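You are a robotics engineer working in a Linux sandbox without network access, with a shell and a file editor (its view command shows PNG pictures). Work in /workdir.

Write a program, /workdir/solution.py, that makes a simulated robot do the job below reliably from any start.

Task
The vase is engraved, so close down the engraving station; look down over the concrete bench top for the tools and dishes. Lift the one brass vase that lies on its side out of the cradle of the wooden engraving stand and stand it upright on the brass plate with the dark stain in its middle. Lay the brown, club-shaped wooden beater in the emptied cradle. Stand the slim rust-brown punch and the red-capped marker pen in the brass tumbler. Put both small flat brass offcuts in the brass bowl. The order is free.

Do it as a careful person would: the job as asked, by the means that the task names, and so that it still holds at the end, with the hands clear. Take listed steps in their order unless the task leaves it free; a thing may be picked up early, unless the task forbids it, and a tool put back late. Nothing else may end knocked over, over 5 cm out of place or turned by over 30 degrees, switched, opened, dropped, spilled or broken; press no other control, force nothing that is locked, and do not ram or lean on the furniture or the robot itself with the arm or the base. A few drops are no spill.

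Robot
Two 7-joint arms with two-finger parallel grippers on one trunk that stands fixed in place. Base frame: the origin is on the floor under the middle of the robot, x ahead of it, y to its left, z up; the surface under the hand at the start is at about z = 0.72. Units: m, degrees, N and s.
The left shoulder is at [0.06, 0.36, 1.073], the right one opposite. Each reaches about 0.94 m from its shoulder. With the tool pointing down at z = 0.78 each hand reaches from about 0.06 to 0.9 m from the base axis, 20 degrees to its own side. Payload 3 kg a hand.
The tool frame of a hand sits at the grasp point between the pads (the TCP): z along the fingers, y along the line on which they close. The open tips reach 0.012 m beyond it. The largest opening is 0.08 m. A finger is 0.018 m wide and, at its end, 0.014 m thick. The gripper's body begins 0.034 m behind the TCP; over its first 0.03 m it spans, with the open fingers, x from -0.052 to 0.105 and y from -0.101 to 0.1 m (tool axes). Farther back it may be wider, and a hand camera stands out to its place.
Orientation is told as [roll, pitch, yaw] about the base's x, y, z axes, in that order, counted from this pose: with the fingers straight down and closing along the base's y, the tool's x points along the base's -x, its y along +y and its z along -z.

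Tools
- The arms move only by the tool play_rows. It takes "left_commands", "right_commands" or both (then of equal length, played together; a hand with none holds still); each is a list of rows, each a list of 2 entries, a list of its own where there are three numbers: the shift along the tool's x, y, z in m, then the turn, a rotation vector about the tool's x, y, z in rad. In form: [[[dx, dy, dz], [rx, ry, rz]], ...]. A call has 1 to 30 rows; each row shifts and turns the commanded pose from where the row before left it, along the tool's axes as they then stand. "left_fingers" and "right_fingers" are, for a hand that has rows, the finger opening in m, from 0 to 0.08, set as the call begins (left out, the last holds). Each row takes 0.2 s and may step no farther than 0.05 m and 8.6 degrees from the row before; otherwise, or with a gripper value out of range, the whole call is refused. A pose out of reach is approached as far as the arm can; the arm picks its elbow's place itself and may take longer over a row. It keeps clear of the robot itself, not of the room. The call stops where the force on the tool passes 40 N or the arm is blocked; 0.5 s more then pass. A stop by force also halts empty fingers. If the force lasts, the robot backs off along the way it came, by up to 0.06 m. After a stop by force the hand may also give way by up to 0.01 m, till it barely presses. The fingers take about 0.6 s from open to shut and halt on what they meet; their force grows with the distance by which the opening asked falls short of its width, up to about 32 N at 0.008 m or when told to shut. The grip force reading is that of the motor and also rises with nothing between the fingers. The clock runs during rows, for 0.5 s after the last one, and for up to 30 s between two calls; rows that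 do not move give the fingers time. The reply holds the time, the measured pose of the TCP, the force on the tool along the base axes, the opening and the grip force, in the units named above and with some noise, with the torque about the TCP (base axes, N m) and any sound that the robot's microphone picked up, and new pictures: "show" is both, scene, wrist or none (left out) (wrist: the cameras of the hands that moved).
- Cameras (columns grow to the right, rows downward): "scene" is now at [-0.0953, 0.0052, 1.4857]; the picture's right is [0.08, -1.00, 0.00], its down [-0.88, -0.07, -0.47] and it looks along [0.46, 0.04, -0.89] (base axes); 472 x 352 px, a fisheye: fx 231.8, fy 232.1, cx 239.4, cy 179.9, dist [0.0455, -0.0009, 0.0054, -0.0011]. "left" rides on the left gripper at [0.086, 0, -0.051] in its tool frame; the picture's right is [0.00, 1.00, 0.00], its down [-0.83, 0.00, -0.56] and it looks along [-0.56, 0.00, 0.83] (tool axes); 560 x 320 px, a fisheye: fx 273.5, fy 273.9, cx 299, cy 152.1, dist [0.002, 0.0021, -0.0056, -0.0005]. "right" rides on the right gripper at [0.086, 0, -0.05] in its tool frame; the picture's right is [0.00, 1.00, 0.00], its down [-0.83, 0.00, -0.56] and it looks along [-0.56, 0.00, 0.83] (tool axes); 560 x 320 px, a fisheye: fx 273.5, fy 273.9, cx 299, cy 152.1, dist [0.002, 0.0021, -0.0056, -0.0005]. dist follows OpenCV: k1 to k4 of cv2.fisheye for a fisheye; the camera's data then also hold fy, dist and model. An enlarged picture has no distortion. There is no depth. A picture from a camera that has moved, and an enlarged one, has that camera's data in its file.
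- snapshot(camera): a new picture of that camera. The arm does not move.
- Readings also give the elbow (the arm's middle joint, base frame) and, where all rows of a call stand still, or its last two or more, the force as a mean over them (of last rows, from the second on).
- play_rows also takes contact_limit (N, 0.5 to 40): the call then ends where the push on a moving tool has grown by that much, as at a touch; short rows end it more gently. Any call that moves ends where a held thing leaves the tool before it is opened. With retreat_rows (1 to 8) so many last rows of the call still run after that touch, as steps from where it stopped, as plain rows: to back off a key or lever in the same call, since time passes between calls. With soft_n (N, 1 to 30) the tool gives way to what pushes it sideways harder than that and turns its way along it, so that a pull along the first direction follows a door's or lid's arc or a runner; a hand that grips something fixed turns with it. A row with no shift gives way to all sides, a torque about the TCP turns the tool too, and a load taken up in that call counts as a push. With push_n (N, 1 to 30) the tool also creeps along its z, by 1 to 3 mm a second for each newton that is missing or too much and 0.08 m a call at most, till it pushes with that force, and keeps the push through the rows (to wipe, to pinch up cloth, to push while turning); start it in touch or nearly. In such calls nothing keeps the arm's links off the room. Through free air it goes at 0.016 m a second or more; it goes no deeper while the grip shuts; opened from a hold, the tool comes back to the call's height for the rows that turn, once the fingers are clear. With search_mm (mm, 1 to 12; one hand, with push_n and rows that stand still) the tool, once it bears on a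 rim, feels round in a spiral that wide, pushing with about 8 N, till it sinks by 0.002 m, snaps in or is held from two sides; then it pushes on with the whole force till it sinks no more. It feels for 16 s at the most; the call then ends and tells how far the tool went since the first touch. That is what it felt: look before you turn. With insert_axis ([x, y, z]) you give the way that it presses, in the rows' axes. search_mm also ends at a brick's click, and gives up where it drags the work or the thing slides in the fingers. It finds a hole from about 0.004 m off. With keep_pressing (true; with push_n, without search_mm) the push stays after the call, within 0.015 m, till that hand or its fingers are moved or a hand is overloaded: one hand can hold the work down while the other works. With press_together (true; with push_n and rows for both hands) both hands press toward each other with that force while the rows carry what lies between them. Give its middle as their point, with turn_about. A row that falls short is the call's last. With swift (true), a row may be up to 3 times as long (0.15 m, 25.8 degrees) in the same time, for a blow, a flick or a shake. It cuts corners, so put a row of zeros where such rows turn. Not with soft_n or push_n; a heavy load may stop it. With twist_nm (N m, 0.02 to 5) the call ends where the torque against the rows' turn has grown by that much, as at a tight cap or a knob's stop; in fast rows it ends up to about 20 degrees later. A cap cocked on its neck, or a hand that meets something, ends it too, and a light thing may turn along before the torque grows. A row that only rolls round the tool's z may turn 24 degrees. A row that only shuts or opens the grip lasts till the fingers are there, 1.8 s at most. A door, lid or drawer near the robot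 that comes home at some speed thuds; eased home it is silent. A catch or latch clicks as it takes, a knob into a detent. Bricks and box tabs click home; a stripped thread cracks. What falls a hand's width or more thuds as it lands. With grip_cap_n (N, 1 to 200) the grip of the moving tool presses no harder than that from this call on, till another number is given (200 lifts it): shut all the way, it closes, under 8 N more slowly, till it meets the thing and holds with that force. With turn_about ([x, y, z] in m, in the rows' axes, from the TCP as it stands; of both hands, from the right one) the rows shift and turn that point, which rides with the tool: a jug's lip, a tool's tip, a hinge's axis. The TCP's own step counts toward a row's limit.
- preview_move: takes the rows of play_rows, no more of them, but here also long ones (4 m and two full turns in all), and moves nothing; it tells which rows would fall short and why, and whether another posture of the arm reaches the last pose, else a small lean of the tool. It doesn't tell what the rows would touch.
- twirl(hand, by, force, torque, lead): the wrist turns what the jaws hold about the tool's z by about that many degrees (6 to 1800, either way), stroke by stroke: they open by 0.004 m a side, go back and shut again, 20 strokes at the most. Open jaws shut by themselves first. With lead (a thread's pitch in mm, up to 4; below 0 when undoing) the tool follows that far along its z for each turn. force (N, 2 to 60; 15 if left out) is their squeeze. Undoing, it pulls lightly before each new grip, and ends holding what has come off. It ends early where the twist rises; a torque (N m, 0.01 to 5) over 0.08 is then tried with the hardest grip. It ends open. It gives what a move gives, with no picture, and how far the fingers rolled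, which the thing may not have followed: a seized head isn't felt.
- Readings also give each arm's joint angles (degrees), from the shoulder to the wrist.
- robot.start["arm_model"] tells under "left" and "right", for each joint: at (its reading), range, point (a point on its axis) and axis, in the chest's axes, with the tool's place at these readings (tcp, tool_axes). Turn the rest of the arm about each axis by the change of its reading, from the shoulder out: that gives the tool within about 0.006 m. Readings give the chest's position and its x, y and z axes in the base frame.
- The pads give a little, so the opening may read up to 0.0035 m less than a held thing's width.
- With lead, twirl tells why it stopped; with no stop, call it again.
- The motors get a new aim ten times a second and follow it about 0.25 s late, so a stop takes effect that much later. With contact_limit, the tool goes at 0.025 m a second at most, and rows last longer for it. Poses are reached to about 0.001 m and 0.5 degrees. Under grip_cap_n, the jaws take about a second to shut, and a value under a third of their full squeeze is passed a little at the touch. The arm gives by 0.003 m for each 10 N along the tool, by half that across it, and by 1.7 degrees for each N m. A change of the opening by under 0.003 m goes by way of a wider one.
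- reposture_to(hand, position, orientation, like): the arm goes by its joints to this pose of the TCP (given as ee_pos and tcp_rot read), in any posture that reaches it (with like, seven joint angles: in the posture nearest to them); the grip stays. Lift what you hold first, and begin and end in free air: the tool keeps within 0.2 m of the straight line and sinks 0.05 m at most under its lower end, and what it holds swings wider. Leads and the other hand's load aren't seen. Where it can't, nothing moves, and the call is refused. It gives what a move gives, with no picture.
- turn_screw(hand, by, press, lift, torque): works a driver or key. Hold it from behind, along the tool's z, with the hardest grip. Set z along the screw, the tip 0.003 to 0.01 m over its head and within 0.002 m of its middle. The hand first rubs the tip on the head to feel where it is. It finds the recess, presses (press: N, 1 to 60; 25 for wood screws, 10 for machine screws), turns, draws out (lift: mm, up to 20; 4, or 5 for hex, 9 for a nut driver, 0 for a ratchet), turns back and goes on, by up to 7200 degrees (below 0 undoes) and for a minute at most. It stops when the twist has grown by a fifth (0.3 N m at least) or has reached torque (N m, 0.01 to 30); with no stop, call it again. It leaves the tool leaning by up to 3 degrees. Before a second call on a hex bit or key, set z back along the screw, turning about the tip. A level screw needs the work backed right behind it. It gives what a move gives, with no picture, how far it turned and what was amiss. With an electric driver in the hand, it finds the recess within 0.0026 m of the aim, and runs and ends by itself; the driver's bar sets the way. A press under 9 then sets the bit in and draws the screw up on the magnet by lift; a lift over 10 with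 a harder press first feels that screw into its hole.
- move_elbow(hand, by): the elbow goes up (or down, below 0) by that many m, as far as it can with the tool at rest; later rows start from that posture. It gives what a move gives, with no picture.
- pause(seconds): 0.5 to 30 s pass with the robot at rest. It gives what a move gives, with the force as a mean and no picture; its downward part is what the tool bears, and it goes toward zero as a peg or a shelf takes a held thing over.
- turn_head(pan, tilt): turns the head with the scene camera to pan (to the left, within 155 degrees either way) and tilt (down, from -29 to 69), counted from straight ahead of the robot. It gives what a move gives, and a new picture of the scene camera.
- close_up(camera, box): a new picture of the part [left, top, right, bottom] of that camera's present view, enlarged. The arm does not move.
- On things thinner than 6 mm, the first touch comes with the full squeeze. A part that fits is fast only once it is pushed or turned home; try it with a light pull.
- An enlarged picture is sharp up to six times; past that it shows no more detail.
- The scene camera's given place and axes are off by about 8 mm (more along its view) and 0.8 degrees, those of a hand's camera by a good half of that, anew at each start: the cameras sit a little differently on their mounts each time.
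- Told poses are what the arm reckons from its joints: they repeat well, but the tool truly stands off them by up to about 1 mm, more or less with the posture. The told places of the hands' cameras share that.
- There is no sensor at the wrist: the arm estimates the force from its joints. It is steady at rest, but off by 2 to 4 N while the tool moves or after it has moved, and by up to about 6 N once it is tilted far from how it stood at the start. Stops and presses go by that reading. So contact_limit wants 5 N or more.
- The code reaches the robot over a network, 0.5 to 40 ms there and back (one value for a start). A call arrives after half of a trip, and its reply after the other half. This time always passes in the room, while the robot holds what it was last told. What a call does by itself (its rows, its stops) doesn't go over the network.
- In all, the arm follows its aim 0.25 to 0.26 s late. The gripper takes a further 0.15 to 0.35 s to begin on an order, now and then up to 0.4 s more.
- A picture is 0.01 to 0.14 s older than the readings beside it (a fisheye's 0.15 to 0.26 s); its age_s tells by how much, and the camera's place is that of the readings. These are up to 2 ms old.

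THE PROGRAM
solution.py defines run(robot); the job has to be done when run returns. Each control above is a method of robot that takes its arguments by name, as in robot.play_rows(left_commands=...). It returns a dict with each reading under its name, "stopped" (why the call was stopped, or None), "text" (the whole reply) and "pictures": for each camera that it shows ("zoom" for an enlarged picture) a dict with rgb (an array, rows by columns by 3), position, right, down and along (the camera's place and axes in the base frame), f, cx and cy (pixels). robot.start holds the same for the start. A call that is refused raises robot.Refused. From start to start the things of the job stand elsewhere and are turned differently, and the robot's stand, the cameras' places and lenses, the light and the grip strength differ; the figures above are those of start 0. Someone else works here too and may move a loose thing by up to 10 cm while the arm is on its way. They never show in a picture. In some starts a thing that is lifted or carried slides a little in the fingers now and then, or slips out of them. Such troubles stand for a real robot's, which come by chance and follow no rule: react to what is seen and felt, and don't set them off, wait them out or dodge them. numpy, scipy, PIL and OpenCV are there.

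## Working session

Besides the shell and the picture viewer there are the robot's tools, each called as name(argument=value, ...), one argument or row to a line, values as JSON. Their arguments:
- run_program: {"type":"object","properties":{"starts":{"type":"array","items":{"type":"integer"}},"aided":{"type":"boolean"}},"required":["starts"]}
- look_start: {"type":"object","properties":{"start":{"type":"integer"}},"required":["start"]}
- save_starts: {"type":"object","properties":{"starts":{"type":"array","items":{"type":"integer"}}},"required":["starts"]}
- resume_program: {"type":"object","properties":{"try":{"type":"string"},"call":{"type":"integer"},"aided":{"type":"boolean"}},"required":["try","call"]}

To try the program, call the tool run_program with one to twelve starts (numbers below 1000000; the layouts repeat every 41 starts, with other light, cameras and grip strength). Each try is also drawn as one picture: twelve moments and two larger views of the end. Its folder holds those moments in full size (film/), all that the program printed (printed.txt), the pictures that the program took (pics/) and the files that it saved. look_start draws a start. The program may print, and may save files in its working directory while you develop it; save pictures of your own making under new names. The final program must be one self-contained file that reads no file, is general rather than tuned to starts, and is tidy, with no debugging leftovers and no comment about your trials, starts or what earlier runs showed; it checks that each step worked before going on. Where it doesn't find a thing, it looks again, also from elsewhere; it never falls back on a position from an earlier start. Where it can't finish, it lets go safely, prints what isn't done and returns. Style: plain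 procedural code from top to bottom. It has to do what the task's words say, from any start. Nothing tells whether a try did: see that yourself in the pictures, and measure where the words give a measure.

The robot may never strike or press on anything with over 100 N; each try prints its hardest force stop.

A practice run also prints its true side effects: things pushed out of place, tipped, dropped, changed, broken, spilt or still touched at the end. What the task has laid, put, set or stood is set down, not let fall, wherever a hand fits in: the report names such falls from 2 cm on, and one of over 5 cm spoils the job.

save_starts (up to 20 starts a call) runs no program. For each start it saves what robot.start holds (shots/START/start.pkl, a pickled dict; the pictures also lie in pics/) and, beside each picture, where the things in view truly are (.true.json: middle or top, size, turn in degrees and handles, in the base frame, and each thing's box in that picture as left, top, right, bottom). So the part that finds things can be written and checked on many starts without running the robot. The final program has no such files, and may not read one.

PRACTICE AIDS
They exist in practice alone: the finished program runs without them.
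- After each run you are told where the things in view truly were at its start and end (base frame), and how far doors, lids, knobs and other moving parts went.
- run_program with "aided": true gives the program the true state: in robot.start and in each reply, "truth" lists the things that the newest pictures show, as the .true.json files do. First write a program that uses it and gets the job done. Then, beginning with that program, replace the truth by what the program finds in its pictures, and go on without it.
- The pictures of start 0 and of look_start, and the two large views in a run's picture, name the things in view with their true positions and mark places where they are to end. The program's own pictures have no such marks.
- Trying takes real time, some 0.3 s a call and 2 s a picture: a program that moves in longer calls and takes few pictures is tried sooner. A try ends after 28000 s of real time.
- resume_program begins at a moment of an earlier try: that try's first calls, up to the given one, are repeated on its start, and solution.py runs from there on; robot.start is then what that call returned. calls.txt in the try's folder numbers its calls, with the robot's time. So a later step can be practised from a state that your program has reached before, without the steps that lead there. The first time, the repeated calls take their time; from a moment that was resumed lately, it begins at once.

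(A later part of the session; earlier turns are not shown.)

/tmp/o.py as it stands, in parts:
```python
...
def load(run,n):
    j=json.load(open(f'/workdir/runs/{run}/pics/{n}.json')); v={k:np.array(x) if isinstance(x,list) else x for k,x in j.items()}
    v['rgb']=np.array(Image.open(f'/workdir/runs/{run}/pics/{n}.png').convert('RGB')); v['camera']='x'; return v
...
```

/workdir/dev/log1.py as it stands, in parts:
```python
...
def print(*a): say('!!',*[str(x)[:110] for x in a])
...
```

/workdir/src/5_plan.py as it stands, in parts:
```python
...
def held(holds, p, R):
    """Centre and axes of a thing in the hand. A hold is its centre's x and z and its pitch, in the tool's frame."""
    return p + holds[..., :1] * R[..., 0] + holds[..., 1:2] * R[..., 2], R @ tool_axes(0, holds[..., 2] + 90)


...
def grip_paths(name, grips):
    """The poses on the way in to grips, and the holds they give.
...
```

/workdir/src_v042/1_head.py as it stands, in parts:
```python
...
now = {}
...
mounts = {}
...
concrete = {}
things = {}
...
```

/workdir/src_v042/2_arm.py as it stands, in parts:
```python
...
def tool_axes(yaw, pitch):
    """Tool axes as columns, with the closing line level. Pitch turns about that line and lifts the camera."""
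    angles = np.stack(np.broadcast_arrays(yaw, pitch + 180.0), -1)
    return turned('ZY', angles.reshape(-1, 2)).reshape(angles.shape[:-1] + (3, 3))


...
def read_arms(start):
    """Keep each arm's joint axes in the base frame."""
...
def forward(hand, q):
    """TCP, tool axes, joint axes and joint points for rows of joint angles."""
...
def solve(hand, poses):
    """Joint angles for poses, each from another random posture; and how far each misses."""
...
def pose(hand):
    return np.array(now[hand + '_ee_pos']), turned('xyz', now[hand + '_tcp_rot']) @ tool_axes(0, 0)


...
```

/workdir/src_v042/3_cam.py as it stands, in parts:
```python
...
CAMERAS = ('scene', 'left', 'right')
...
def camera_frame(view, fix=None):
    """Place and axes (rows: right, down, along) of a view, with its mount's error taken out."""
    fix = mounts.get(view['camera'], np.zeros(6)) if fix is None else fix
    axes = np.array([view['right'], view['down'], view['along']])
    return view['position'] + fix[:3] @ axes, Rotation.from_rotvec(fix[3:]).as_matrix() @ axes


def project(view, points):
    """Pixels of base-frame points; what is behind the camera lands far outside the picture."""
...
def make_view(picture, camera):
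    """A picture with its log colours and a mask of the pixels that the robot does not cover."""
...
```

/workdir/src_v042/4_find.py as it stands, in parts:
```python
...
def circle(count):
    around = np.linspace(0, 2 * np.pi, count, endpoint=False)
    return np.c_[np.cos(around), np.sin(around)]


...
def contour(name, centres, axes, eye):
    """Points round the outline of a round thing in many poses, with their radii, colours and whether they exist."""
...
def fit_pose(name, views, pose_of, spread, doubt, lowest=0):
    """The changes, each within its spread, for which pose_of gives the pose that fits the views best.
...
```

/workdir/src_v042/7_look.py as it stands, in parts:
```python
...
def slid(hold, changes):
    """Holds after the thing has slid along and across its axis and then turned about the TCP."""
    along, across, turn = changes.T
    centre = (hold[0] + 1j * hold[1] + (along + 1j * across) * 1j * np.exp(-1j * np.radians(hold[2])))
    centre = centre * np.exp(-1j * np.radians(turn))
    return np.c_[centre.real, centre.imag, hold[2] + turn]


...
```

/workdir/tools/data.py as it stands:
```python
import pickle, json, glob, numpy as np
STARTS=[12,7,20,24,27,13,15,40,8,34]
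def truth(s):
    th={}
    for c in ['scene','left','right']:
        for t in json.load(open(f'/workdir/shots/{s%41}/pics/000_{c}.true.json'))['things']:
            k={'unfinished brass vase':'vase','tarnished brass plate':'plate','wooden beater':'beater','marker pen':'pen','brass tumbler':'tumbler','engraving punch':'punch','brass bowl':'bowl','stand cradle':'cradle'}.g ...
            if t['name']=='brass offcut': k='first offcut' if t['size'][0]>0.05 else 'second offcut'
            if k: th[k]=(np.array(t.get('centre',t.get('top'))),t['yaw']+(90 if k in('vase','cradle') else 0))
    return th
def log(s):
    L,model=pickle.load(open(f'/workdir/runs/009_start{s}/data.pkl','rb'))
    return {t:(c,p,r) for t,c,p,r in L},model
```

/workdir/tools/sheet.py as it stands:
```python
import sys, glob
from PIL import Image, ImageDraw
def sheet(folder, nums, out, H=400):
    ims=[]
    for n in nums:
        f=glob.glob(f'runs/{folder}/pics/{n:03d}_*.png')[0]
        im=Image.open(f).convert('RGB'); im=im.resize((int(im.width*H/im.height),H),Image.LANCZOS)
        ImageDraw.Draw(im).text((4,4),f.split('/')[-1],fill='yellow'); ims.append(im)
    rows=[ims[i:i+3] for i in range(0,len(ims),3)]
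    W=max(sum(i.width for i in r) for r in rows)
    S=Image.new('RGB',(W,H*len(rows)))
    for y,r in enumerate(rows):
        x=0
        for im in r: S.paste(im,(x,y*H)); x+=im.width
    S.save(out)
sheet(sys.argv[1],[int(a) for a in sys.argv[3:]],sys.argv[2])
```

```bash
cd /workdir; cat src/2_arm.py src/6_move.py
```

```text
# ---------------------------------------------------------------- kinematics

def turned(axes, angles):
    return Rotation.from_euler(axes, angles, degrees=True).as_matrix()


def tool_axes(yaw, pitch):
    """Tool axes as columns, with the closing line level. Pitch turns about that line and lifts the camera."""
    angles = np.stack(np.broadcast_arrays(yaw, pitch + 180.0), -1)
    return turned('ZY', angles.reshape(-1, 2)).reshape(angles.shape[:-1] + (3, 3))


def frames(poses):
    """TCP and tool axes of poses, each given as (x, y, z, yaw, pitch)."""
    return poses[..., :3], tool_axes(poses[..., 3], poses[..., 4])


def wrap(angle, period=360):
    return (angle + period / 2) % period - period / 2


def in_parts(function, *arrays):
    """A function of many rows, worked out a part at a time to spare memory."""
    return np.concatenate([function(*(array[i:i + 250] for array in arrays)) for i in range(0, len(arrays[0]), 250)])


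def read_arms(start):
    """Keep each arm's joint axes in the base frame."""
    chest, axes = np.array(start['chest position']), np.array(start['chest axes'])
    for hand, model in start['arm_model'].items():
        axis = np.array(model['axis']) @ axes
        axis /= np.linalg.norm(axis, axis=1, keepdims=True)
        arms[hand] = dict(
            at=np.array(model['at']), range=np.array(model['range']), axis=axis,
            cross=np.array([np.cross(np.eye(3), a) for a in axis]),
            point=np.array(model['point']) @ axes + chest, tcp=np.array(model['tcp']) @ axes + chest,
            tool=Rotation.from_matrix((np.array(model['tool_axes']) @ axes).T).as_matrix())


def forward(hand, q):
    """TCP, tool axes, joint axes and joint points for rows of joint angles."""
    arm = arms[hand]
    angle = np.radians(np.atleast_2d(q) - arm['at'])[:, :, None, None]
    turns = np.eye(3) + np.sin(angle) * arm['cross'] + (1 - np.cos(angle)) * (arm['cross'] @ arm['cross'])
    R, p, axes, points = np.tile(np.eye(3), (len(angle), 1, 1)), 0.0, [], []
    for j in range(7):
        axes.append(R @ arm['axis'][j])
        points.append(R @ arm['point'][j] + p)
        R = R @ turns[:, j]
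        p = points[j] - R @ arm['point'][j]
    return R @ arm['tcp'] + p, R @ arm['tool'], np.stack(axes, 1), np.stack(points, 1)


def nudge(hand, q, p, R, urge):
    """Joints a least step nearer to poses, plus what of the urge leaves the tool still; and the miss before that."""
    tcp, tool, axes, points = forward(hand, q)
    miss = np.c_[p - tcp, 0.25 * Rotation.from_matrix(R @ np.swapaxes(tool, 1, 2)).as_rotvec()]
    effect = np.concatenate([np.cross(axes, tcp[:, None] - points), 0.25 * axes], 2)
    rest = miss - np.einsum('nji,nj->ni', effect, urge)
    pull = np.linalg.solve(np.swapaxes(effect, 1, 2) @ effect + 1e-4 * np.eye(6), rest[..., None])
    step = np.degrees(urge + (effect @ pull)[..., 0])
    step /= np.maximum(np.abs(step).max(1, keepdims=True) / 20, 1)
    return np.clip(q + step, *arms[hand]['range'].T), np.linalg.norm(miss, axis=1)


def solve(hand, poses):
    """Joint angles for poses, each from another random posture; and how far each misses."""
    x, y, _ = (poses[:, :3] - arms[hand]['point'][1]).T
    bearing = np.degrees(np.arctan2(y, x))
    swivel, twist = dice.uniform(-1, 1, (2, len(poses))) * dice.uniform(0, 1, len(poses)) ** 0.5 * [[100], [150]]
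    q = np.tile([0.0, 30, 0, 100, 0, 70, 0], (len(poses), 1))
    q[:, 0], q[:, 2], q[:, 4] = swivel - SIDE[hand] * bearing, -swivel, twist
    q[:, 6] = wrap(SIDE[hand] * (poses[:, 3] - bearing) - twist + 45) - 45
    low, high = arms[hand]['range'].T
    p, R = frames(poses)
    for gain in [0.1] * 22 + [0] * 4:
        q, miss = nudge(hand, q, p, R, -gain * ((2 * q - low - high) / (high - low)) ** 5)
    return q, miss


def follow(hand, q, paths):
    """The joint angles that the arm takes along paths of poses when it is moved by rows; and its worst miss."""
    course, worst = [], 0
    for poses in np.swapaxes(paths, 0, 1):
        for _ in range(3):
            q, miss = nudge(hand, q, *frames(poses), 0 * q)
        course.append(q)
        worst = np.maximum(worst, miss)
    return np.stack(course, 1), worst


def levelled(hand, q):
    """The nearest joint angles at which the fingers close along a level line."""
    for _ in range(3):
        _, R, axes, _ = forward(hand, q)
        slope = np.cross(axes, R[:, None, :, 1])[..., 2]
        q = q - np.degrees(slope * R[:, 2:, 1] / ((slope ** 2).sum(1, keepdims=True) + 0.01))
    return q


def grid(xs, ys, zs):
    return np.array(list(itertools.product(xs, ys, zs)), float)


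def box_points(low, high, step):
    """Points on the faces of a box."""
    points = grid(*[np.linspace(a, b, int(np.ceil((b - a) / step)) + 1) for a, b in zip(low, high)])
    return points[(np.isclose(points, low) | np.isclose(points, high)).any(1)]


def hand_balls(opening):
    """The gripper as balls (x, y, z, radius) in the tool frame."""
    half = opening / 2
    parts = [(box_points([-0.014, -0.095, -0.096], [0.014, 0.095, -0.042], 0.018), 0.008),
             (box_points([-0.046, -0.012, -0.078], [-0.034, 0.012, -0.052], 0.014), 0.006),
             (box_points([0.080, -0.010, -0.076], [0.103, 0.010, -0.055], 0.012), 0.006),
             (grid([0.035, 0.06], [0], [-0.08]), 0.016),
             (grid([-0.005, 0.005], [-half - 0.007, half + 0.007], [0.005, -0.004]), 0.007),
             (grid([-0.005, 0.005], [-half - 0.016, half + 0.016], [-0.017, -0.028]), 0.009),
             (grid([0], [0], [-0.14, -0.175]), 0.047),
             (grid([-0.045, 0.045], [-0.045, 0.045], [-0.125]), 0.022)]
    return np.vstack([np.c_[points, np.full(len(points), radius)] for points, radius in parts])


def placed(balls, p, R):
    """Balls of a frame, in the base frame, for each pose of that frame."""
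    centres = balls[:, :3] @ np.swapaxes(R, -1, -2) + p[..., None, :]
    return np.concatenate([centres, np.broadcast_to(balls[:, 3:], centres.shape[:-1] + (1,))], -1)


def link_balls(hand, q):
    """The arm from the shoulder to the wrist as balls, for rows of joint angles."""
    p, R, axes, points = forward(hand, q)
    shoulder, elbow, wrist = points[:, 1], points[:, 3], points[:, 5]
    balls = [(shoulder + (elbow - shoulder) * t, r) for t, r in ((0.25, 0.09), (0.5, 0.08), (0.75, 0.085), (1, 0.11))]
    balls += [(elbow + (wrist - elbow) * t, 0.075) for t in (0.25, 0.45, 0.65, 0.85)]
    balls += [(wrist + axes[:, 5] * side + (elbow - wrist) * t, 0.055) for side in (-0.07, 0.07) for t in (0, 0.25)]
    balls += [(wrist, 0.062), (p - 0.21 * R[:, :, 2], 0.055), (p - 0.245 * R[:, :, 2], 0.055)]
    return np.stack([np.c_[centre, np.full(len(p), r)] for centre, r in balls], 1)


def column_balls(hand):
    """The fixed column under a shoulder."""
    return np.array([[*(arms[hand]['point'][0] - drop * UP), r]
                     for drop, r in ((0, 0.115), (0.1, 0.1), (0.19, 0.085), (0.28, 0.1))])


def joints(hand):
    return np.array(now[hand + '_joint angles'])


def pose(hand):
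    return np.array(now[hand + '_ee_pos']), turned('xyz', now[hand + '_tcp_rot']) @ tool_axes(0, 0)


def body_balls(hand):
    """One whole arm with its gripper, as it stands."""
    return np.vstack([column_balls(hand), link_balls(hand, joints(hand))[0],
                      placed(hand_balls(now[hand + '_width']), *pose(hand))])


# -------------------------------------------------------------------- moving

def call(control, **arguments):
    """Use one of the robot's controls and keep its readings."""
    reply = control(**arguments)
    now.update(reply)
    return reply


def over(target, height):
    return target[0] + height * UP, target[1]


def behind(target, distance):
    return target[0] - distance * target[1][:, 2], target[1]


def rows_to(hand, target, count):
    """So many equal rows from where the tool is to a target, which is a place and axes."""
    (p, R), (goal, goal_axes) = pose(hand), target
    turn = Rotation.from_matrix(R.T @ goal_axes).as_rotvec() / count
    return [[((goal - p) @ R @ Rotation.from_rotvec(i * turn).as_matrix() / count).tolist(), turn.tolist()]
            for i in range(count)]


def apart(hand, target):
    """How far the tool is from a pose, in metres and degrees."""
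    (p, R), (goal, goal_axes) = pose(hand), target
    return np.linalg.norm(goal - p), np.degrees(Rotation.from_matrix(R.T @ goal_axes).magnitude())


def glide(robot, hand, target, step=0.015, **options):
    """Move straight to a pose; tell why the move was stopped, if it was."""
    way, turn = apart(hand, target)
    rows = rows_to(hand, target, int(max(way / step, turn / 5)) + 1)
    for first in range(0, len(rows), 30):
        if call(robot.play_rows, **{hand + '_commands': rows[first:first + 30]}, **options)['stopped']:
            break
    return now['stopped']


def reach(robot, hand, target, **options):
    """Move straight to a pose through free air."""
    stopped = glide(robot, hand, target, **options)
    if stopped or apart(hand, target)[0] > 0.008:
        raise RuntimeError(stopped or f'the {hand} arm fell short')


def set_fingers(robot, hand, opening, rows=5):
    call(robot.play_rows, **{hand + '_commands': [[[0, 0, 0], [0, 0, 0]]] * rows, hand + '_fingers': opening})


def travel(robot, hand, course):
    """Take an arm along a course of postures, in hops that are nearly straight for both joints and tool."""
    p, R, _, _ = forward(hand, course)
    first, most = 0, len(course)
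    while first < len(course) - 1:
        last = first + 1
        for end in range(first + 2, min(first + most + 1, len(course))):
            line, chord = (np.linspace(some[first], some[end], end - first + 1) for some in (course, p))
            astray = np.linalg.norm((line - course[first:end + 1]) * LEVERS, axis=1).max()
            if astray > 0.012 or np.abs(chord - p[first:end + 1]).max() > 0.04:
                break
            last = end
        orientation = Rotation.from_matrix(R[last] @ tool_axes(0, 0)).as_euler('xyz', degrees=True)
        try:
            call(robot.reposture_to, hand=hand, position=p[last].tolist(), orientation=orientation.tolist(),
                 like=course[last].tolist())
        except robot.Refused:
            if last - first > 6:
                most = (last - first) // 2
                continue
            reach(robot, hand, (p[last], R[last]))
        if now['stopped'] or np.abs(link_balls(hand, joints(hand)) - link_balls(hand, course[last])).max() > 0.08:
            raise RuntimeError(now['stopped'] or f'the {hand} arm left its course')
        first = last


def go_to(robot, hand, posture):
    """Take an empty hand to a posture; if the arm strays without touching anything, plan anew from where it is."""
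    if np.abs(joints(hand) - posture).max() < 5:
        return
    room = surroundings(hand)
    for most in (2, 4, 7, 10, 10):
        _, danger, course = plan_route(room, hand, joints(hand), posture, now[hand + '_width'])
        try:
            if danger < most:
                return travel(robot, hand, course)
        except RuntimeError:
            if now['stopped']:
                raise
    raise RuntimeError(f'there is no free way for the {hand} arm')


def park(robot, but=None):
    for hand in rests:
        if hand != but:
            go_to(robot, hand, rests[hand]['posture'])


def move_both(robot, left_pose):
    """Take the left hand to a pose high over the bench, and the right hand to its mirror image."""
    targets = {hand: frames(np.multiply(left_pose, [1, side, 1, side, 1])) for hand, side in SIDE.items()}
    count = int(max(np.max(np.divide(apart(hand, targets[hand]), (0.03, 6))) for hand in SIDE)) + 1
    rows = {hand: rows_to(hand, targets[hand], count) + [[[0, 0, 0], [0, 0, 0]]] * 2 for hand in SIDE}
    for first in range(0, count + 2, 30):
        call(robot.play_rows, **{hand + '_commands': rows[hand][first:first + 30] for hand in SIDE})
```

```bash
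cd /workdir; cat src/*.py dev/log1.py > solution.py; cat tools/lib.py tools/replay.py tools/holds.py
```

```text
import glob, sys
sys.path.insert(0,'/workdir/tools')
for _f in sorted(glob.glob('/workdir/src/*.py')): exec(compile(open(_f).read(),_f,'exec'))
import data, pickle, time, json
from PIL import Image
np.set_printoptions(precision=3,suppress=True,linewidth=200)
"""looks(run) yields (args, views, truth) for each marked look with things/done/mounts set as in the run"""
exec(open('/workdir/tools/sets.py').read())
def looks(run, want=lambda a,t:True):
    st,L=pickle.load(open(f'/workdir/runs/{run}/log.pkl','rb'))
    mounts.clear(); textures.clear(); ties.clear(); things.clear(); done.clear(); concrete.clear()
    read_arms(st); now.update(st); acc={}
    for e in L:
        if e[0]!='mark': acc.update({k:v for k,v in e[2].items() if k!='pictures'}); e[2].update(acc)
    marks=[e for e in L if e[0]=='mark' and e[1][0]!='end']
    for (a,T,D,P,TR),m in zip(events(L),marks):
        if not P: continue
        t=P[-1][2]['t']
        things.clear(); things.update(T); done[:]=D
        if len(m)>4 and a[0]!='survey':
            if not want(a,t): continue
            mounts.update(m[4]); concrete.update(m[5]); yield a,t,[view_of(e) for e in P],TR; continue
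        if a[0]=='survey':
            V=[view_of(e) for e in P if 'camera' in e[1]]
            Z=[v for v,e in zip(V,[e for e in P if 'camera' in e[1]]) if e[1].get('box') in([149,2,449,302],[189,22,409,242],[139,70,339,270])]
            Z=[Z[i] for i in (0,1,4,2,3)]
            calibrate(Z); learn_concrete(Z)
            if want(a,t): yield a,t,Z,TR
            continue
        V=[view_of(e) for e in P]
        if a[0] in('around','goal') and len(ties)<70: calibrate([v for v in V if v['camera']==a[2]])
        if want(a,t): yield a,t,V,TR
"""holds.py out runs...: dataset of in-hand looks -> pickle"""
exec(open('/workdir/tools/lib.py').read())
import sys
D=[]
for p in sys.argv[2:]:
  for f in sorted(glob.glob(f'/workdir/runs/{p}*/log.pkl')):
    st,L=pickle.load(open(f,'rb')); now.clear(); now.update(st); T={}
    for i,e in enumerate(L):
        if e[0]=='call': now.update(e[2]); T.update(e[3]); continue
        if e[1][0]!='goal' or e[1][1] not in('pen','punch','vase','beater') or len(e)<5: continue
        j=next(k for k in range(i+1,len(L)) if L[k][0]=='mark'); P=[]; TT=dict(T)
        for c in L[i+1:j]:
            TT.update(c[3])
            if 'camera' not in c[1]: P=[]
            else: P.append((c[1]['camera'],next(iter(c[2]['pictures'].values()))))
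        D.append(dict(run=f.split('/')[-2],t=now['t'],name=e[1][1],hand=e[1][2],hold=e[1][3],spot=e[1][4],P=P,true=TT[e[1][1]],mounts=L[j][4],concrete=e[5],
             now={k:v for k,v in now.items() if k not in('pictures','text','truth')}))
    del L
pickle.dump(D,open(sys.argv[1],'wb')); print(len(D))
```

run_program(
  starts=[994908],
  aided=true,
)

```text
start 994908: the program ran to its end; ended at 477 s after 273 calls; force stops 0; side effects: none; picture: runs/044_start994908/film.png
truly, at the start (base frame, m): unfinished brass vase middle [0.777, 0.11, 1.067], turned -77.0 degrees; tarnished brass plate middle [0.546, -0.15, 0.73], turned -95.0 degrees; wooden beater middle [0.43, 0.29, 0.736], turned 0.0 degrees; stand cradle top [0.777, 0.11, 1.03], turned -77.0 degrees; marker pen middle [0.268, 0.191, 0.729], turned -48.0 degrees; brass tumbler middle [0.463, 0.062, 0.768], turned -146.0 degrees; engraving stand middle [0.782, 0.107, 0.889], turned -90.0 degrees; engraving punch middle [0.291, 0.057, 0.724], turned -91.0 degrees; brass offcut middle [0.306, -0.181, 0.724], turned -69.0 degrees; brass bowl middle [0.305, -0.346, 0.745], turned -157.0 degrees; brass offcut middle [0.361, -0.481, 0.724], turned 81.0 degrees; rail nut middle [0.734, 0.03, 1.019], turned to 0.0 degrees (shut 0.0, open 1440.0); rail nut middle [0.924, 0.054, 1.02], turned to 0.0 degrees (shut 0.0, open 1440.0)
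truly, at the end (base frame, m): unfinished brass vase middle [0.547, -0.148, 0.875], turned -129.0 degrees; tarnished brass plate middle [0.546, -0.15, 0.73], turned -95.0 degrees; wooden beater middle [0.756, 0.104, 1.064], turned 13.0 degrees; stand cradle top [0.777, 0.11, 1.03], turned -77.0 degrees; marker pen middle [0.442, 0.069, 0.795], turned 164.0 degrees; brass tumbler middle [0.463, 0.062, 0.768], turned -146.0 degrees; engraving stand middle [0.782, 0.107, 0.889], turned -90.0 degrees; brass offcut middle [0.304, -0.349, 0.74], turned -101.0 degrees; brass bowl middle [0.305, -0.346, 0.745], turned -157.0 degrees; brass offcut middle [0.307, -0.348, 0.732], turned -114.0 degrees; finished brass vase middle [0.437, 0.631, 0.878], turned -65.0 degrees
truly, parts that move: rail nut turns from 0 (shut) to 1440 (open) degrees: 0 at the start, 0 to 0 on the way, 0 at the end; rail nut turns from 0 (shut) to 1440 (open) degrees: 0 at the start, 0 to 0 on the way, 0 at the end; rail nut turns from 0 (shut) to 1440 (open) degrees: 0 at the start, 0 to 0 on the way, 0 at the end; washer slides from 0 (shut) to 6 (open) mm: -0 at the start, -0 to -0 on the way, -0 at the end
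12 survey  
12 first r SPOT 4.1
86 first l 1.7
144 second l 1.6
186 punch r 2.1
264 pen r 1.1
329 vase r 2.1
392 beater r 1.8
477 survey beat:5 
477 real 875 6
```

```bash
cd /workdir; cat > /tmp/tcp.py <<'E'
exec(open('/workdir/tools/lib.py').read())
F='/workdir/runs/043_start994908/pics/'
def J(n): 
    f=glob.glob(F+'%03d_*.json'%n)[0]; d=json.load(open(f)); return {k:np.array(v) if isinstance(v,list) else v for k,v in d.items()}
def tcp(n):
    d=J(n); C=np.array([d['right'],d['down'],d['along']]).T
    Ct=np.array([[0,1,0],[-.829,0,-.559],[-.559,0,.829]]).T
    R=Rotation.from_matrix(C@Ct.T).as_matrix(); p=d['position']-R@[0.086,0,-0.051]
    yaw=np.degrees(np.arctan2(-R[0,1],R[1,1])); pitch=np.degrees(np.arctan2(R[2,0],-R[2,2]))
    return p,R,yaw,pitch
if __name__=='__main__':
  for n in (116,133,141,149,163,179,185,191,198,227,242,250,256):
    p,R,y,pi=tcp(n); print(n,p,'yaw %.1f pitch %.1f'%(y,pi),'z',R[:,2])
E
python /tmp/tcp.py; python tools/sheet.py 043_start994908 /tmp/a.png 139 140 141 147 148 149 162 163 164
```

```text
116 [0.291 0.102 0.837] yaw -90.6 pitch -24.0 z [-0.005 -0.406 -0.914]
133 [0.477 0.052 0.948] yaw 144.1 pitch 53.1 z [ 0.648 -0.47  -0.6  ]
141 [0.478 0.047 0.828] yaw 143.6 pitch 53.8 z [ 0.649 -0.48  -0.59 ]
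149 [0.432 0.081 0.876] yaw 144.1 pitch 53.8 z [ 0.652 -0.475 -0.591]
163 [0.301 0.149 0.838] yaw 131.5 pitch -22.6 z [-0.257  0.286 -0.923]
179 [0.44  0.059 0.99 ] yaw -149.5 pitch 70.2 z [ 0.81   0.479 -0.338]
185 [0.443 0.061 0.992] yaw -141.1 pitch 50.9 z [ 0.603  0.488 -0.631]
191 [0.445 0.059 0.865] yaw -140.6 pitch 51.1 z [ 0.603  0.491 -0.628]
198 [0.401 0.025 0.909] yaw -140.7 pitch 51.1 z [ 0.603  0.491 -0.628]
227 [0.322 0.027 0.836] yaw 41.6 pitch -15.6 z [ 0.205  0.175 -0.963]
242 [0.433 0.073 0.985] yaw 163.5 pitch 81.1 z [ 0.947 -0.28  -0.154]
250 [0.431 0.074 0.861] yaw 163.7 pitch 83.0 z [ 0.953 -0.278 -0.122]
256 [0.364 0.093 0.87 ] yaw 163.7 pitch 83.0 z [ 0.953 -0.278 -0.122]
```

View /tmp/a.png

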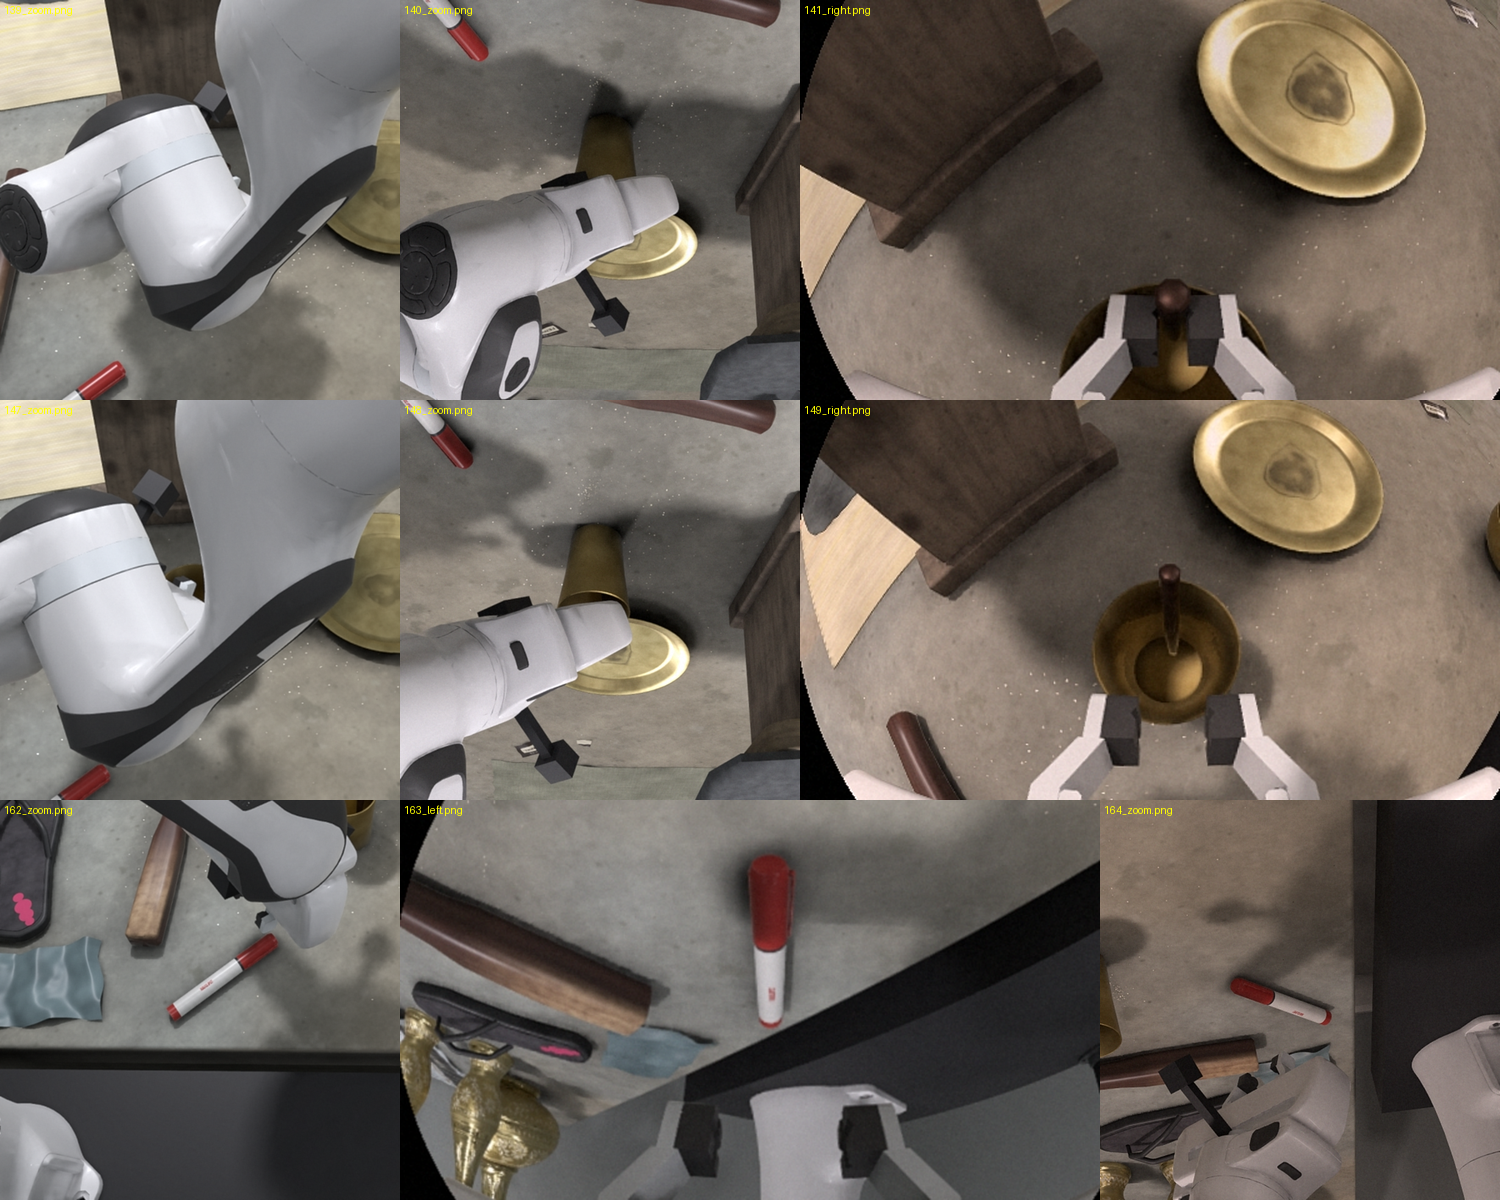

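```bash
cd /workdir; cat tools/sets.py tools/holdtest.py tools/slides.py; ls /tmp/*.pkl; ls -d runs/*/log.pkl | cut -d/ -f2 | cut -d_ -f1 | uniq -c | tr '\n' ' '; free -m | head -2
```

```text
"""datasets: survey_set(key) -> (start, start views, [Azl,Azr,Hz,Bzl,Bzr], truth)"""
exec(open('/workdir/tools/lib.py').read())
import os
KEYS=[('009',s) for s in data.STARTS]+[('012',2),('012',0),('013',6),('013',19)]
def view_of(e):
    now.update(e[2]); return make_view(list(e[2]['pictures'].values())[0],e[1]['camera'])
def survey_set(run,s):
    mounts.clear(); textures.clear(); ties.clear(); things.clear(); done.clear()
    if run=='009':
        st=pickle.load(open(f'/workdir/shots/{s}/start.pkl','rb')); L,_=data.log(s)
    else: st,L=pickle.load(open(glob.glob(f'/workdir/runs/{run}_start{s}')[0]+'/log.pkl','rb'))
    read_arms(st); now.update(st); S=[make_view(st['pictures'][h],h) for h in SIDE]
    if run=='009':
        V=[]
        for tag in ['Azleft','Azright','Hz','Bzleft','Bzright']:
            c,p,r=L[tag]; now.update(r); V.append(make_view(p,'left' if 'left' in tag else 'right' if 'right' in tag else 'scene'))
    else:
        acc={}
        for e in L:
            if e[0]!='mark': acc.update({k:v for k,v in e[2].items() if k!='pictures'}); e[2].update(acc)
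        Z=[view_of(e) for e in L[:20] if e[0]!='mark' and 'box' in e[1]][:5]; V=[Z[i] for i in(0,1,4,2,3)]
    return st,S,V,data.truth(s),L
def err(n,fit,T):
    per=SHAPES[n][2]; e=(fit[1]-T[0])[:2]*1000
    return '%s %.2f/%.1f %4.1f %4.1f %2.0f'%(n[:4],fit[0],fit[3],*e,wrap(fit[2]-T[1],per) if per else 0)

REN={'long offcut':'first offcut','short offcut':'second offcut'}
def events(L):
    """(tag args, things, done, log entries with pictures, truth) for each marked look"""
    TR={}
    for i,e in enumerate(L):
        if e[0]!='mark': TR.update({REN.get(k,k):v for k,v in e[3].items()}); continue
        if e[1][0]=='end': continue
        j=next(j for j in range(i+1,len(L)) if L[j][0]=='mark')
        P=[x for x in L[i+1:j] if x[2].get('pictures')]
        for x in P: TR.update({REN.get(k,k):v for k,v in x[3].items()})
        a=tuple(REN.get(x,x) if isinstance(x,str) else x for x in e[1])
        yield a,{REN.get(k,k):v for k,v in e[2].items()},[REN.get(k,k) for k in e[3]],P,dict(TR)
def tpose(k,t):
    c=np.array(t.get('centre',t.get('top')))
    if k in('plate','bowl','tumbler'): c[2]=BENCH+SHAPES[k][1]
    if k.endswith('offcut'): c[2]+=0.002
    return c,t['yaw']+(90 if k in('vase','cradle') else 0)
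RUNS=[('012',2),('012',0),('013',0),('013',6),('013',12),('013',19),('013',27),('013',40)]
exec(open('/workdir/tools/h256.py').read().split("if __name__")[0])
import sys
def variant(side,doubt):
    def m(name,hand,hold,views):
        p,R=pose(hand)
        if not side: 
            ch,sc=fit_pose(name,views,lambda c:held(slid(hold,c),p,R),(0.04,0.016,40),doubt); ch=np.r_[ch,0]
        else: ch,sc=fit_pose(name,views,lambda c:held(slid(hold,c[:,:3]),p+c[:,3:]*R[:,1],R),(0.04,0.016,40,side),doubt)
        return (slid(hold,ch[None,:3])[0] if sc>0.3 else hold),ch,sc
    return m
side,doubt=map(float,sys.argv[1:3]); m=variant(side,doubt); out={}
for a in (('027_start286','028_start286',('152_zoom','153_zoom','154_right')),('027_start256','029_start256',('160_zoom','161_zoom','162_right'))):
    views,hold=setup(*a); h,ch,sc=m('punch','right',hold,views); print(a[0],ch,'%.2f'%sc)
for d in pickle.load(open('/tmp/holds.pkl','rb')):
    if len(sys.argv)>3 and d['name'] not in sys.argv[3:]: continue
    now.clear(); now.update(d['now']); read_arms(d['now']); mounts.update(d['mounts']); concrete.update(d['concrete'])
    if now[d['hand']+'_width']<0.004: continue
    views=[make_view(p,c) for c,p in d['P']]; h,ch,sc=m(d['name'],d['hand'],d['hold'],views)
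    e0,e1=[np.linalg.norm(held(x,*pose(d['hand']))[0]-d['true']['centre'])*1000 for x in(d['hold'],h)]
    out.setdefault(d['name'],[]).append((e0,e1,h[2]-d['hold'][2],sc))
    if e1>6 or abs(h[2]-d['hold'][2])>8: print('  ',d['run'],'%.0f'%d['t'],d['name'],'SPOT' if d['spot'] else '','%.0f->%.0f'%(e0,e1),ch,'%.2f'%sc,d['true']['tilt'])
for n,v in out.items():
    v=np.array(v); print(side,doubt,n,len(v),'before med %.1f max %.0f | after med %.1f p90 %.1f max %.0f | score min %.2f med %.2f'%(np.median(v[:,0]),v[:,0].max(),np.median(v[:,1]),np.percentile(v[:,1],90),v[:,1].max(),v[:,3].min(),np.median(v[:,3])))
"""slides.py runs...: true shift of each held thing in the tool frame while carried"""
import pickle,sys,glob,numpy as np
from scipy.spatial.transform import Rotation as Ro
D=np.diag([-1,1,-1.]); n={}
for f in sorted(sum((glob.glob(f'/workdir/runs/{p}*/log.pkl') for p in sys.argv[1:]),[])):
    st,L=pickle.load(open(f,'rb')); cur=None; on=False; now={}
    for e in L:
        if e[0]=='mark':
            if e[1][0]=='around' and len(e[1])>2: cur,hand=e[1][1:3]
            continue
        a,r=e[1],e[2]; now.update(r)
        if not cur: continue
        if a.get(hand+'_fingers')==0 and len(a[hand+'_commands'])==6: on=True; tr=[]; t0=r['t']; key=None
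        if on:
            p=np.array(now[hand+'_ee_pos']); R=Ro.from_euler('xyz',now[hand+'_tcp_rot'],degrees=True).as_matrix()@D
            if key is None:
                ks=[k for k in e[3] if k==cur or ('offcut' in k and 'offcut' in cur)]
                key=min(ks,key=lambda k:np.linalg.norm(e[3][k]['centre']-p),default=None)
            if key in e[3] and not a.get(hand+'_fingers'): tr.append((now['t']-t0,p[2],((e[3][key]['centre']-p)@R*1000),now[hand+'_width'],'like' in a))
            if a.get(hand+'_fingers'):
                on=False; n[cur[-6:]]=n.get(cur[-6:],0)+1
                tr=[x for x in tr if x[0]>0.5]
                for x,y in zip(tr,tr[1:]):
                    d=y[2]-x[2]
                    if np.linalg.norm(d)>3.5 and x[3]>0.004: print(f.split('/')[-2][:3],f.split('/')[-2][9:],cur[-6:],'t%.0f-%.0f z%.2f-%.2f'%(x[0],y[0],x[1],y[1]),d.round().astype(int),'w%.0f'%(y[3]*1e3),'rep' if y[4] else '')
print(n)
/tmp/holds.pkl
/tmp/rows023.pkl
/tmp/rows025.pkl
      1 011       2 012       6 013       6 014      10 015       5 020       8 022      10 023      10 025       1 044                total        used        free      shared  buff/cache   available
Mem:            3984         367        3506          13         363        3617
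```

```bash
cd /workdir; cat tools/h256.py; cat > /tmp/rep.py <<'E'
exec(open('/tmp/tcp.py').read().split("if __name__")[0])
st,L=pickle.load(open('/workdir/runs/044_start994908/log.pkl','rb'))
now.update(st); read_arms(st)
for e in L:
    if e[0]=='mark' and e[1][0]=='after' and e[1][1]=='punch': mounts.update(e[4]); concrete.update(e[5]); things.update(e[2])
    if e[0]!='mark' and abs(e[2]['t']-11)<1: REST_NOW={k:v for k,v in e[2].items() if k!='pictures'}
T0=dict(things)
def pic(n):
    f=glob.glob(F+'%03d_*.png'%n)[0]; d=J(n); d['rgb']=np.array(Image.open(f).convert('RGB')); return d
def setup(hand,ns,width=0.018,pick=0):
    now.update(REST_NOW)
    n=ns[1] if hand=='left' else ns[2]
    p,R,y,pi=tcp(n)
    q,miss=solve(hand,np.tile([*p,y,pi],(200,1))); q=q[miss<0.002]
    el=forward(hand,q)[3][:,3]; q=q[np.argsort(-el[:,2])][pick]
    now[hand+'_joint angles']=q; now[hand+'_ee_pos']=p; now[hand+'_width']=width
    now[hand+'_tcp_rot']=Rotation.from_matrix(R@tool_axes(0,0)).as_euler('xyz',degrees=True)
    return [make_view(pic(n),c) for n,c in zip(ns,CAMERAS)]
def nominal(lean,along=0.052):
    things['pen']=np.array([0,0,0.729]),np.eye(3)
    return grip_paths('pen',np.array([[along,-lean,0,-1,0.1]]))[1][0]
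def draw(views,name,poses,out,H=480):
    ims=[]
    for v in views:
        im=v['rgb'].copy(); im[v['free']==0]=im[v['free']==0]*0.6+np.array([0,0,80])
        s=H/im.shape[0]; im=cv2.resize(im,None,fx=s,fy=s,interpolation=cv2.INTER_CUBIC)
        for (c,a),col in zip(poses,[(0,255,0),(255,0,255),(0,255,255)]):
            pts,_,_,real=contour(name,c[None],a[None],camera_frame(v)[0])
            for x in (project(v,pts[0][real[0]])+.5)*s: cv2.circle(im,(int(x[0]),int(x[1])),1,col,-1)
        ims.append(im)
    return np.hstack(ims)
if __name__=='__main__':
    rows=[]
    for hand,ns,lean in (('left',(178,179,180),22.6),('left',(184,185,186),22.6),('right',(240,241,242),15.6)):
        V=setup(hand,ns); h=nominal(lean); p,R=pose(hand)
        for k in range(3):
            ch,sc=fit_pose('pen',V,lambda c:held(slid(h,c),p,R),(0.04,0.016,40),0.25)
            s0=fit_pose('pen',V,lambda c:held(slid(h,c),p,R),(0.004,0.002,2),0.0)
            print(ns,h,ch,'%.2f'%sc,'near nominal',s0)
        rows.append(draw(V,'pen',[held(h,p,R),held(slid(h,ch[None])[0],p,R)],None,400))
    Image.fromarray(np.vstack(rows)).save('/tmp/a.png')
E
python /tmp/rep.py
```

```text
exec(open('/workdir/tools/lib.py').read())
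def pic(run,n):
    j=json.load(open(f'/workdir/runs/{run}/pics/{n}.json')); v={k:np.array(x) if isinstance(x,list) else x for k,x in j.items()}
    v['rgb']=np.array(Image.open(f'/workdir/runs/{run}/pics/{n}.png').convert('RGB')); return v
st,L=pickle.load(open('/workdir/runs/025_start236/log.pkl','rb'))
R=[]; acc=dict(st)
for e in L[:20]:
    if e[0]=='call':
        acc.update(e[2])
        if e[1].get('box') in ([149,2,449,302],[189,22,409,242],[139,70,339,270]): R.append((e[1]['camera'],{k:v for k,v in acc.items() if k!='pictures'}))
del L
def setup(run,res,ns):
    for c in (mounts,textures,ties,concrete,things): c.clear()
    read_arms(st); V=[]
    for (cam,r),n in zip(R,('005','006','009','010','013')):
        now.update(r); V.append(make_view(pic(run,n+'_zoom'),cam))
    V=[V[i] for i in (0,1,4,2,3)]; calibrate(V); learn_concrete(V)
    s,out,r=pickle.load(open(f'/workdir/runs/{res}/state.pkl','rb')); read_arms(s); now.update(s)
    views=[make_view(pic(run,n),c) for n,c in zip(ns,CAMERAS)]
    t=[t for t in r['truth'] if 'punch' in t['name']][0]; p,Rr=pose('right')
    off=(t['centre']-p)@Rr; pitch=now['right_tcp_rot']
    ax=Rr[:,0]*[1,1,0]; ax/=np.linalg.norm(ax); d=ax@Rr
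    return views,np.array([off[0],off[2],np.degrees(np.arctan2(d[0],d[2]))])
if __name__=='__main__':
  ims=[]
  for a in (('027_start286','028_start286',('152_zoom','153_zoom','154_right')),('027_start256','029_start256',('160_zoom','161_zoom','162_right'))):
    views,hold=setup(*a); print(a[0],'true hold',hold, held(hold,*pose('right'))[1][:,0])
    for k in range(3):
        ch,sc=fit_pose('punch',views,lambda c:held(slid(hold,c),*pose('right')),(0.04,0.016,40),0.25); print('  ',ch,'%.2f'%sc,slid(hold,ch[None])[0])
    print('   at truth',fit_pose('punch',views,lambda c:held(slid(hold,c),*pose('right')),(0.002,0.002,2),0))
    row=[]
    for v in views:
        im=v['rgb'].copy(); im[v['free']==0]=im[v['free']==0]//2+np.array([0,0,90],np.uint8)
        for h,col in ((hold,(0,255,0)),(slid(hold,ch[None])[0],(255,0,0))):
            c,A=held(h[None],*pose('right')); pts=contour('punch',c,A,camera_frame(v)[0])[0][0]
            for u in project(v,pts): cv2.circle(im,tuple(int(x) for x in u),1,col,-1)
        row.append(cv2.resize(im,None,fx=320/im.shape[0],fy=320/im.shape[0]))
    ims.append(np.hstack(row))
  w=min(i.shape[1] for i in ims); Image.fromarray(np.vstack([i[:,:w] for i in ims])).save('/tmp/a.png')Traceback (most recent call last):
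  File "/tmp/rep.py", line 6, in <module>
    if e[0]!='mark' and abs(e[2]['t']-11)<1: REST_NOW={k:v for k,v in e[2].items() if k!='pictures'}
                            ~~~~^^^^^
KeyError: 't'
```

View /tmp/a.png

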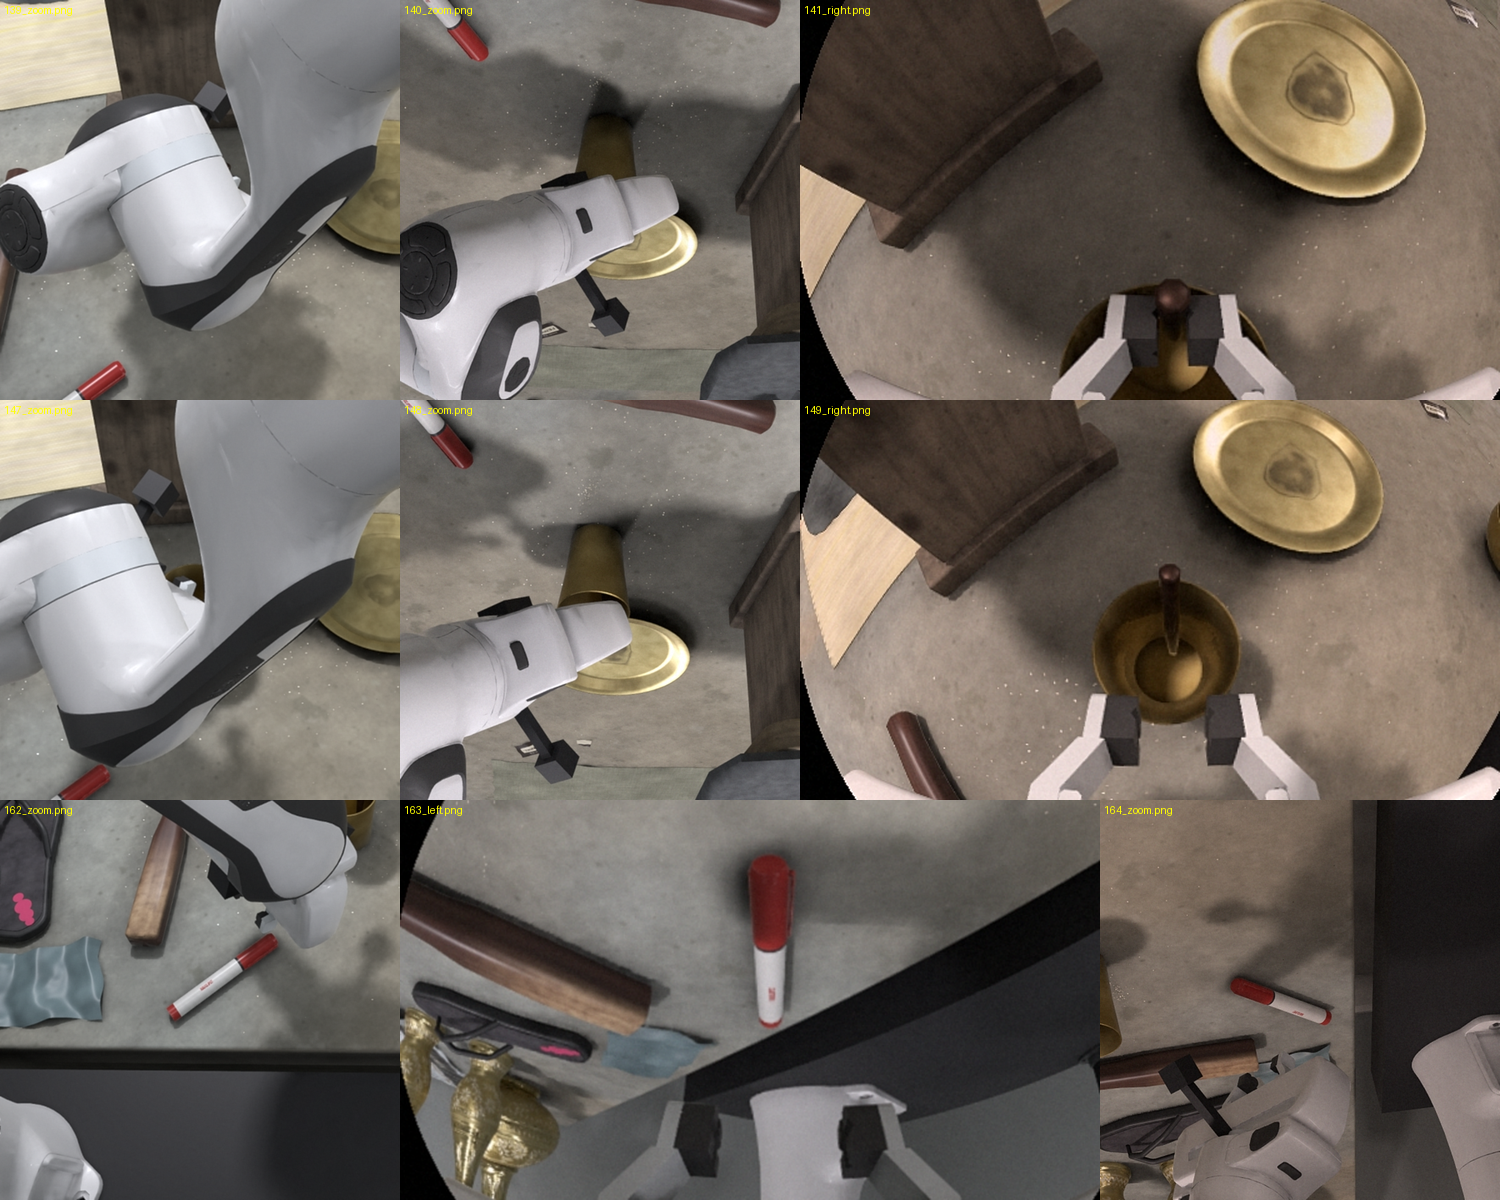

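```bash
cd /workdir; sed -i "s/if e\[0\]!='mark' and abs(e\[2\]\['t'\]-11)<1: REST_NOW=.*/if e[0]!='mark' and now['t']<12 and 'pan' in e[1]: REST_NOW={k:v for k,v in e[2].items() if k!='pictures'}/" /tmp/rep.py; python /tmp/rep.py
```

```text
(178, 179, 180) [   0.045    0.027 -112.6  ] [-0.002 -0.003 17.974] 0.21 near nominal (array([-0.003,  0.001,  1.642]), np.float64(-0.004418207578911338))
(178, 179, 180) [   0.045    0.027 -112.6  ] [-0.002 -0.003 17.893] 0.21 near nominal (array([-0.004,  0.001,  1.7  ]), np.float64(-0.004411118954876406))
(178, 179, 180) [   0.045    0.027 -112.6  ] [-0.002 -0.003 17.915] 0.21 near nominal (array([-0.003,  0.001,  1.629]), np.float64(-0.004423562384149551))
(184, 185, 186) [   0.045    0.027 -112.6  ] [-0.007 -0.003 -2.733] 0.21 near nominal (array([-0.004, -0.002, -0.35 ]), np.float64(0.0798628296921454))
(184, 185, 186) [   0.045    0.027 -112.6  ] [-0.007 -0.003 -2.828] 0.21 near nominal (array([-0.004, -0.002, -0.35 ]), np.float64(0.07986286176207504))
(184, 185, 186) [   0.045    0.027 -112.6  ] [-0.006 -0.003 -2.608] 0.21 near nominal (array([-0.004, -0.002, -0.35 ]), np.float64(0.07986265274251303))
(240, 241, 242) [   0.048    0.021 -105.6  ] [-0.009 -0.003 -0.099] 0.09 near nominal (array([-0.003, -0.002, -0.817]), np.float64(0.029457820728267803))
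(240, 241, 242) [   0.048    0.021 -105.6  ] [-0.009 -0.003 -0.409] 0.09 near nominal (array([-0.003,  0.   , -1.247]), np.float64(0.027899063727673864))
(240, 241, 242) [   0.048    0.021 -105.6  ] [-0.009 -0.003 -0.149] 0.09 near nominal (array([-0.003, -0.002, -0.801]), np.float64(0.029255505327639767))
```

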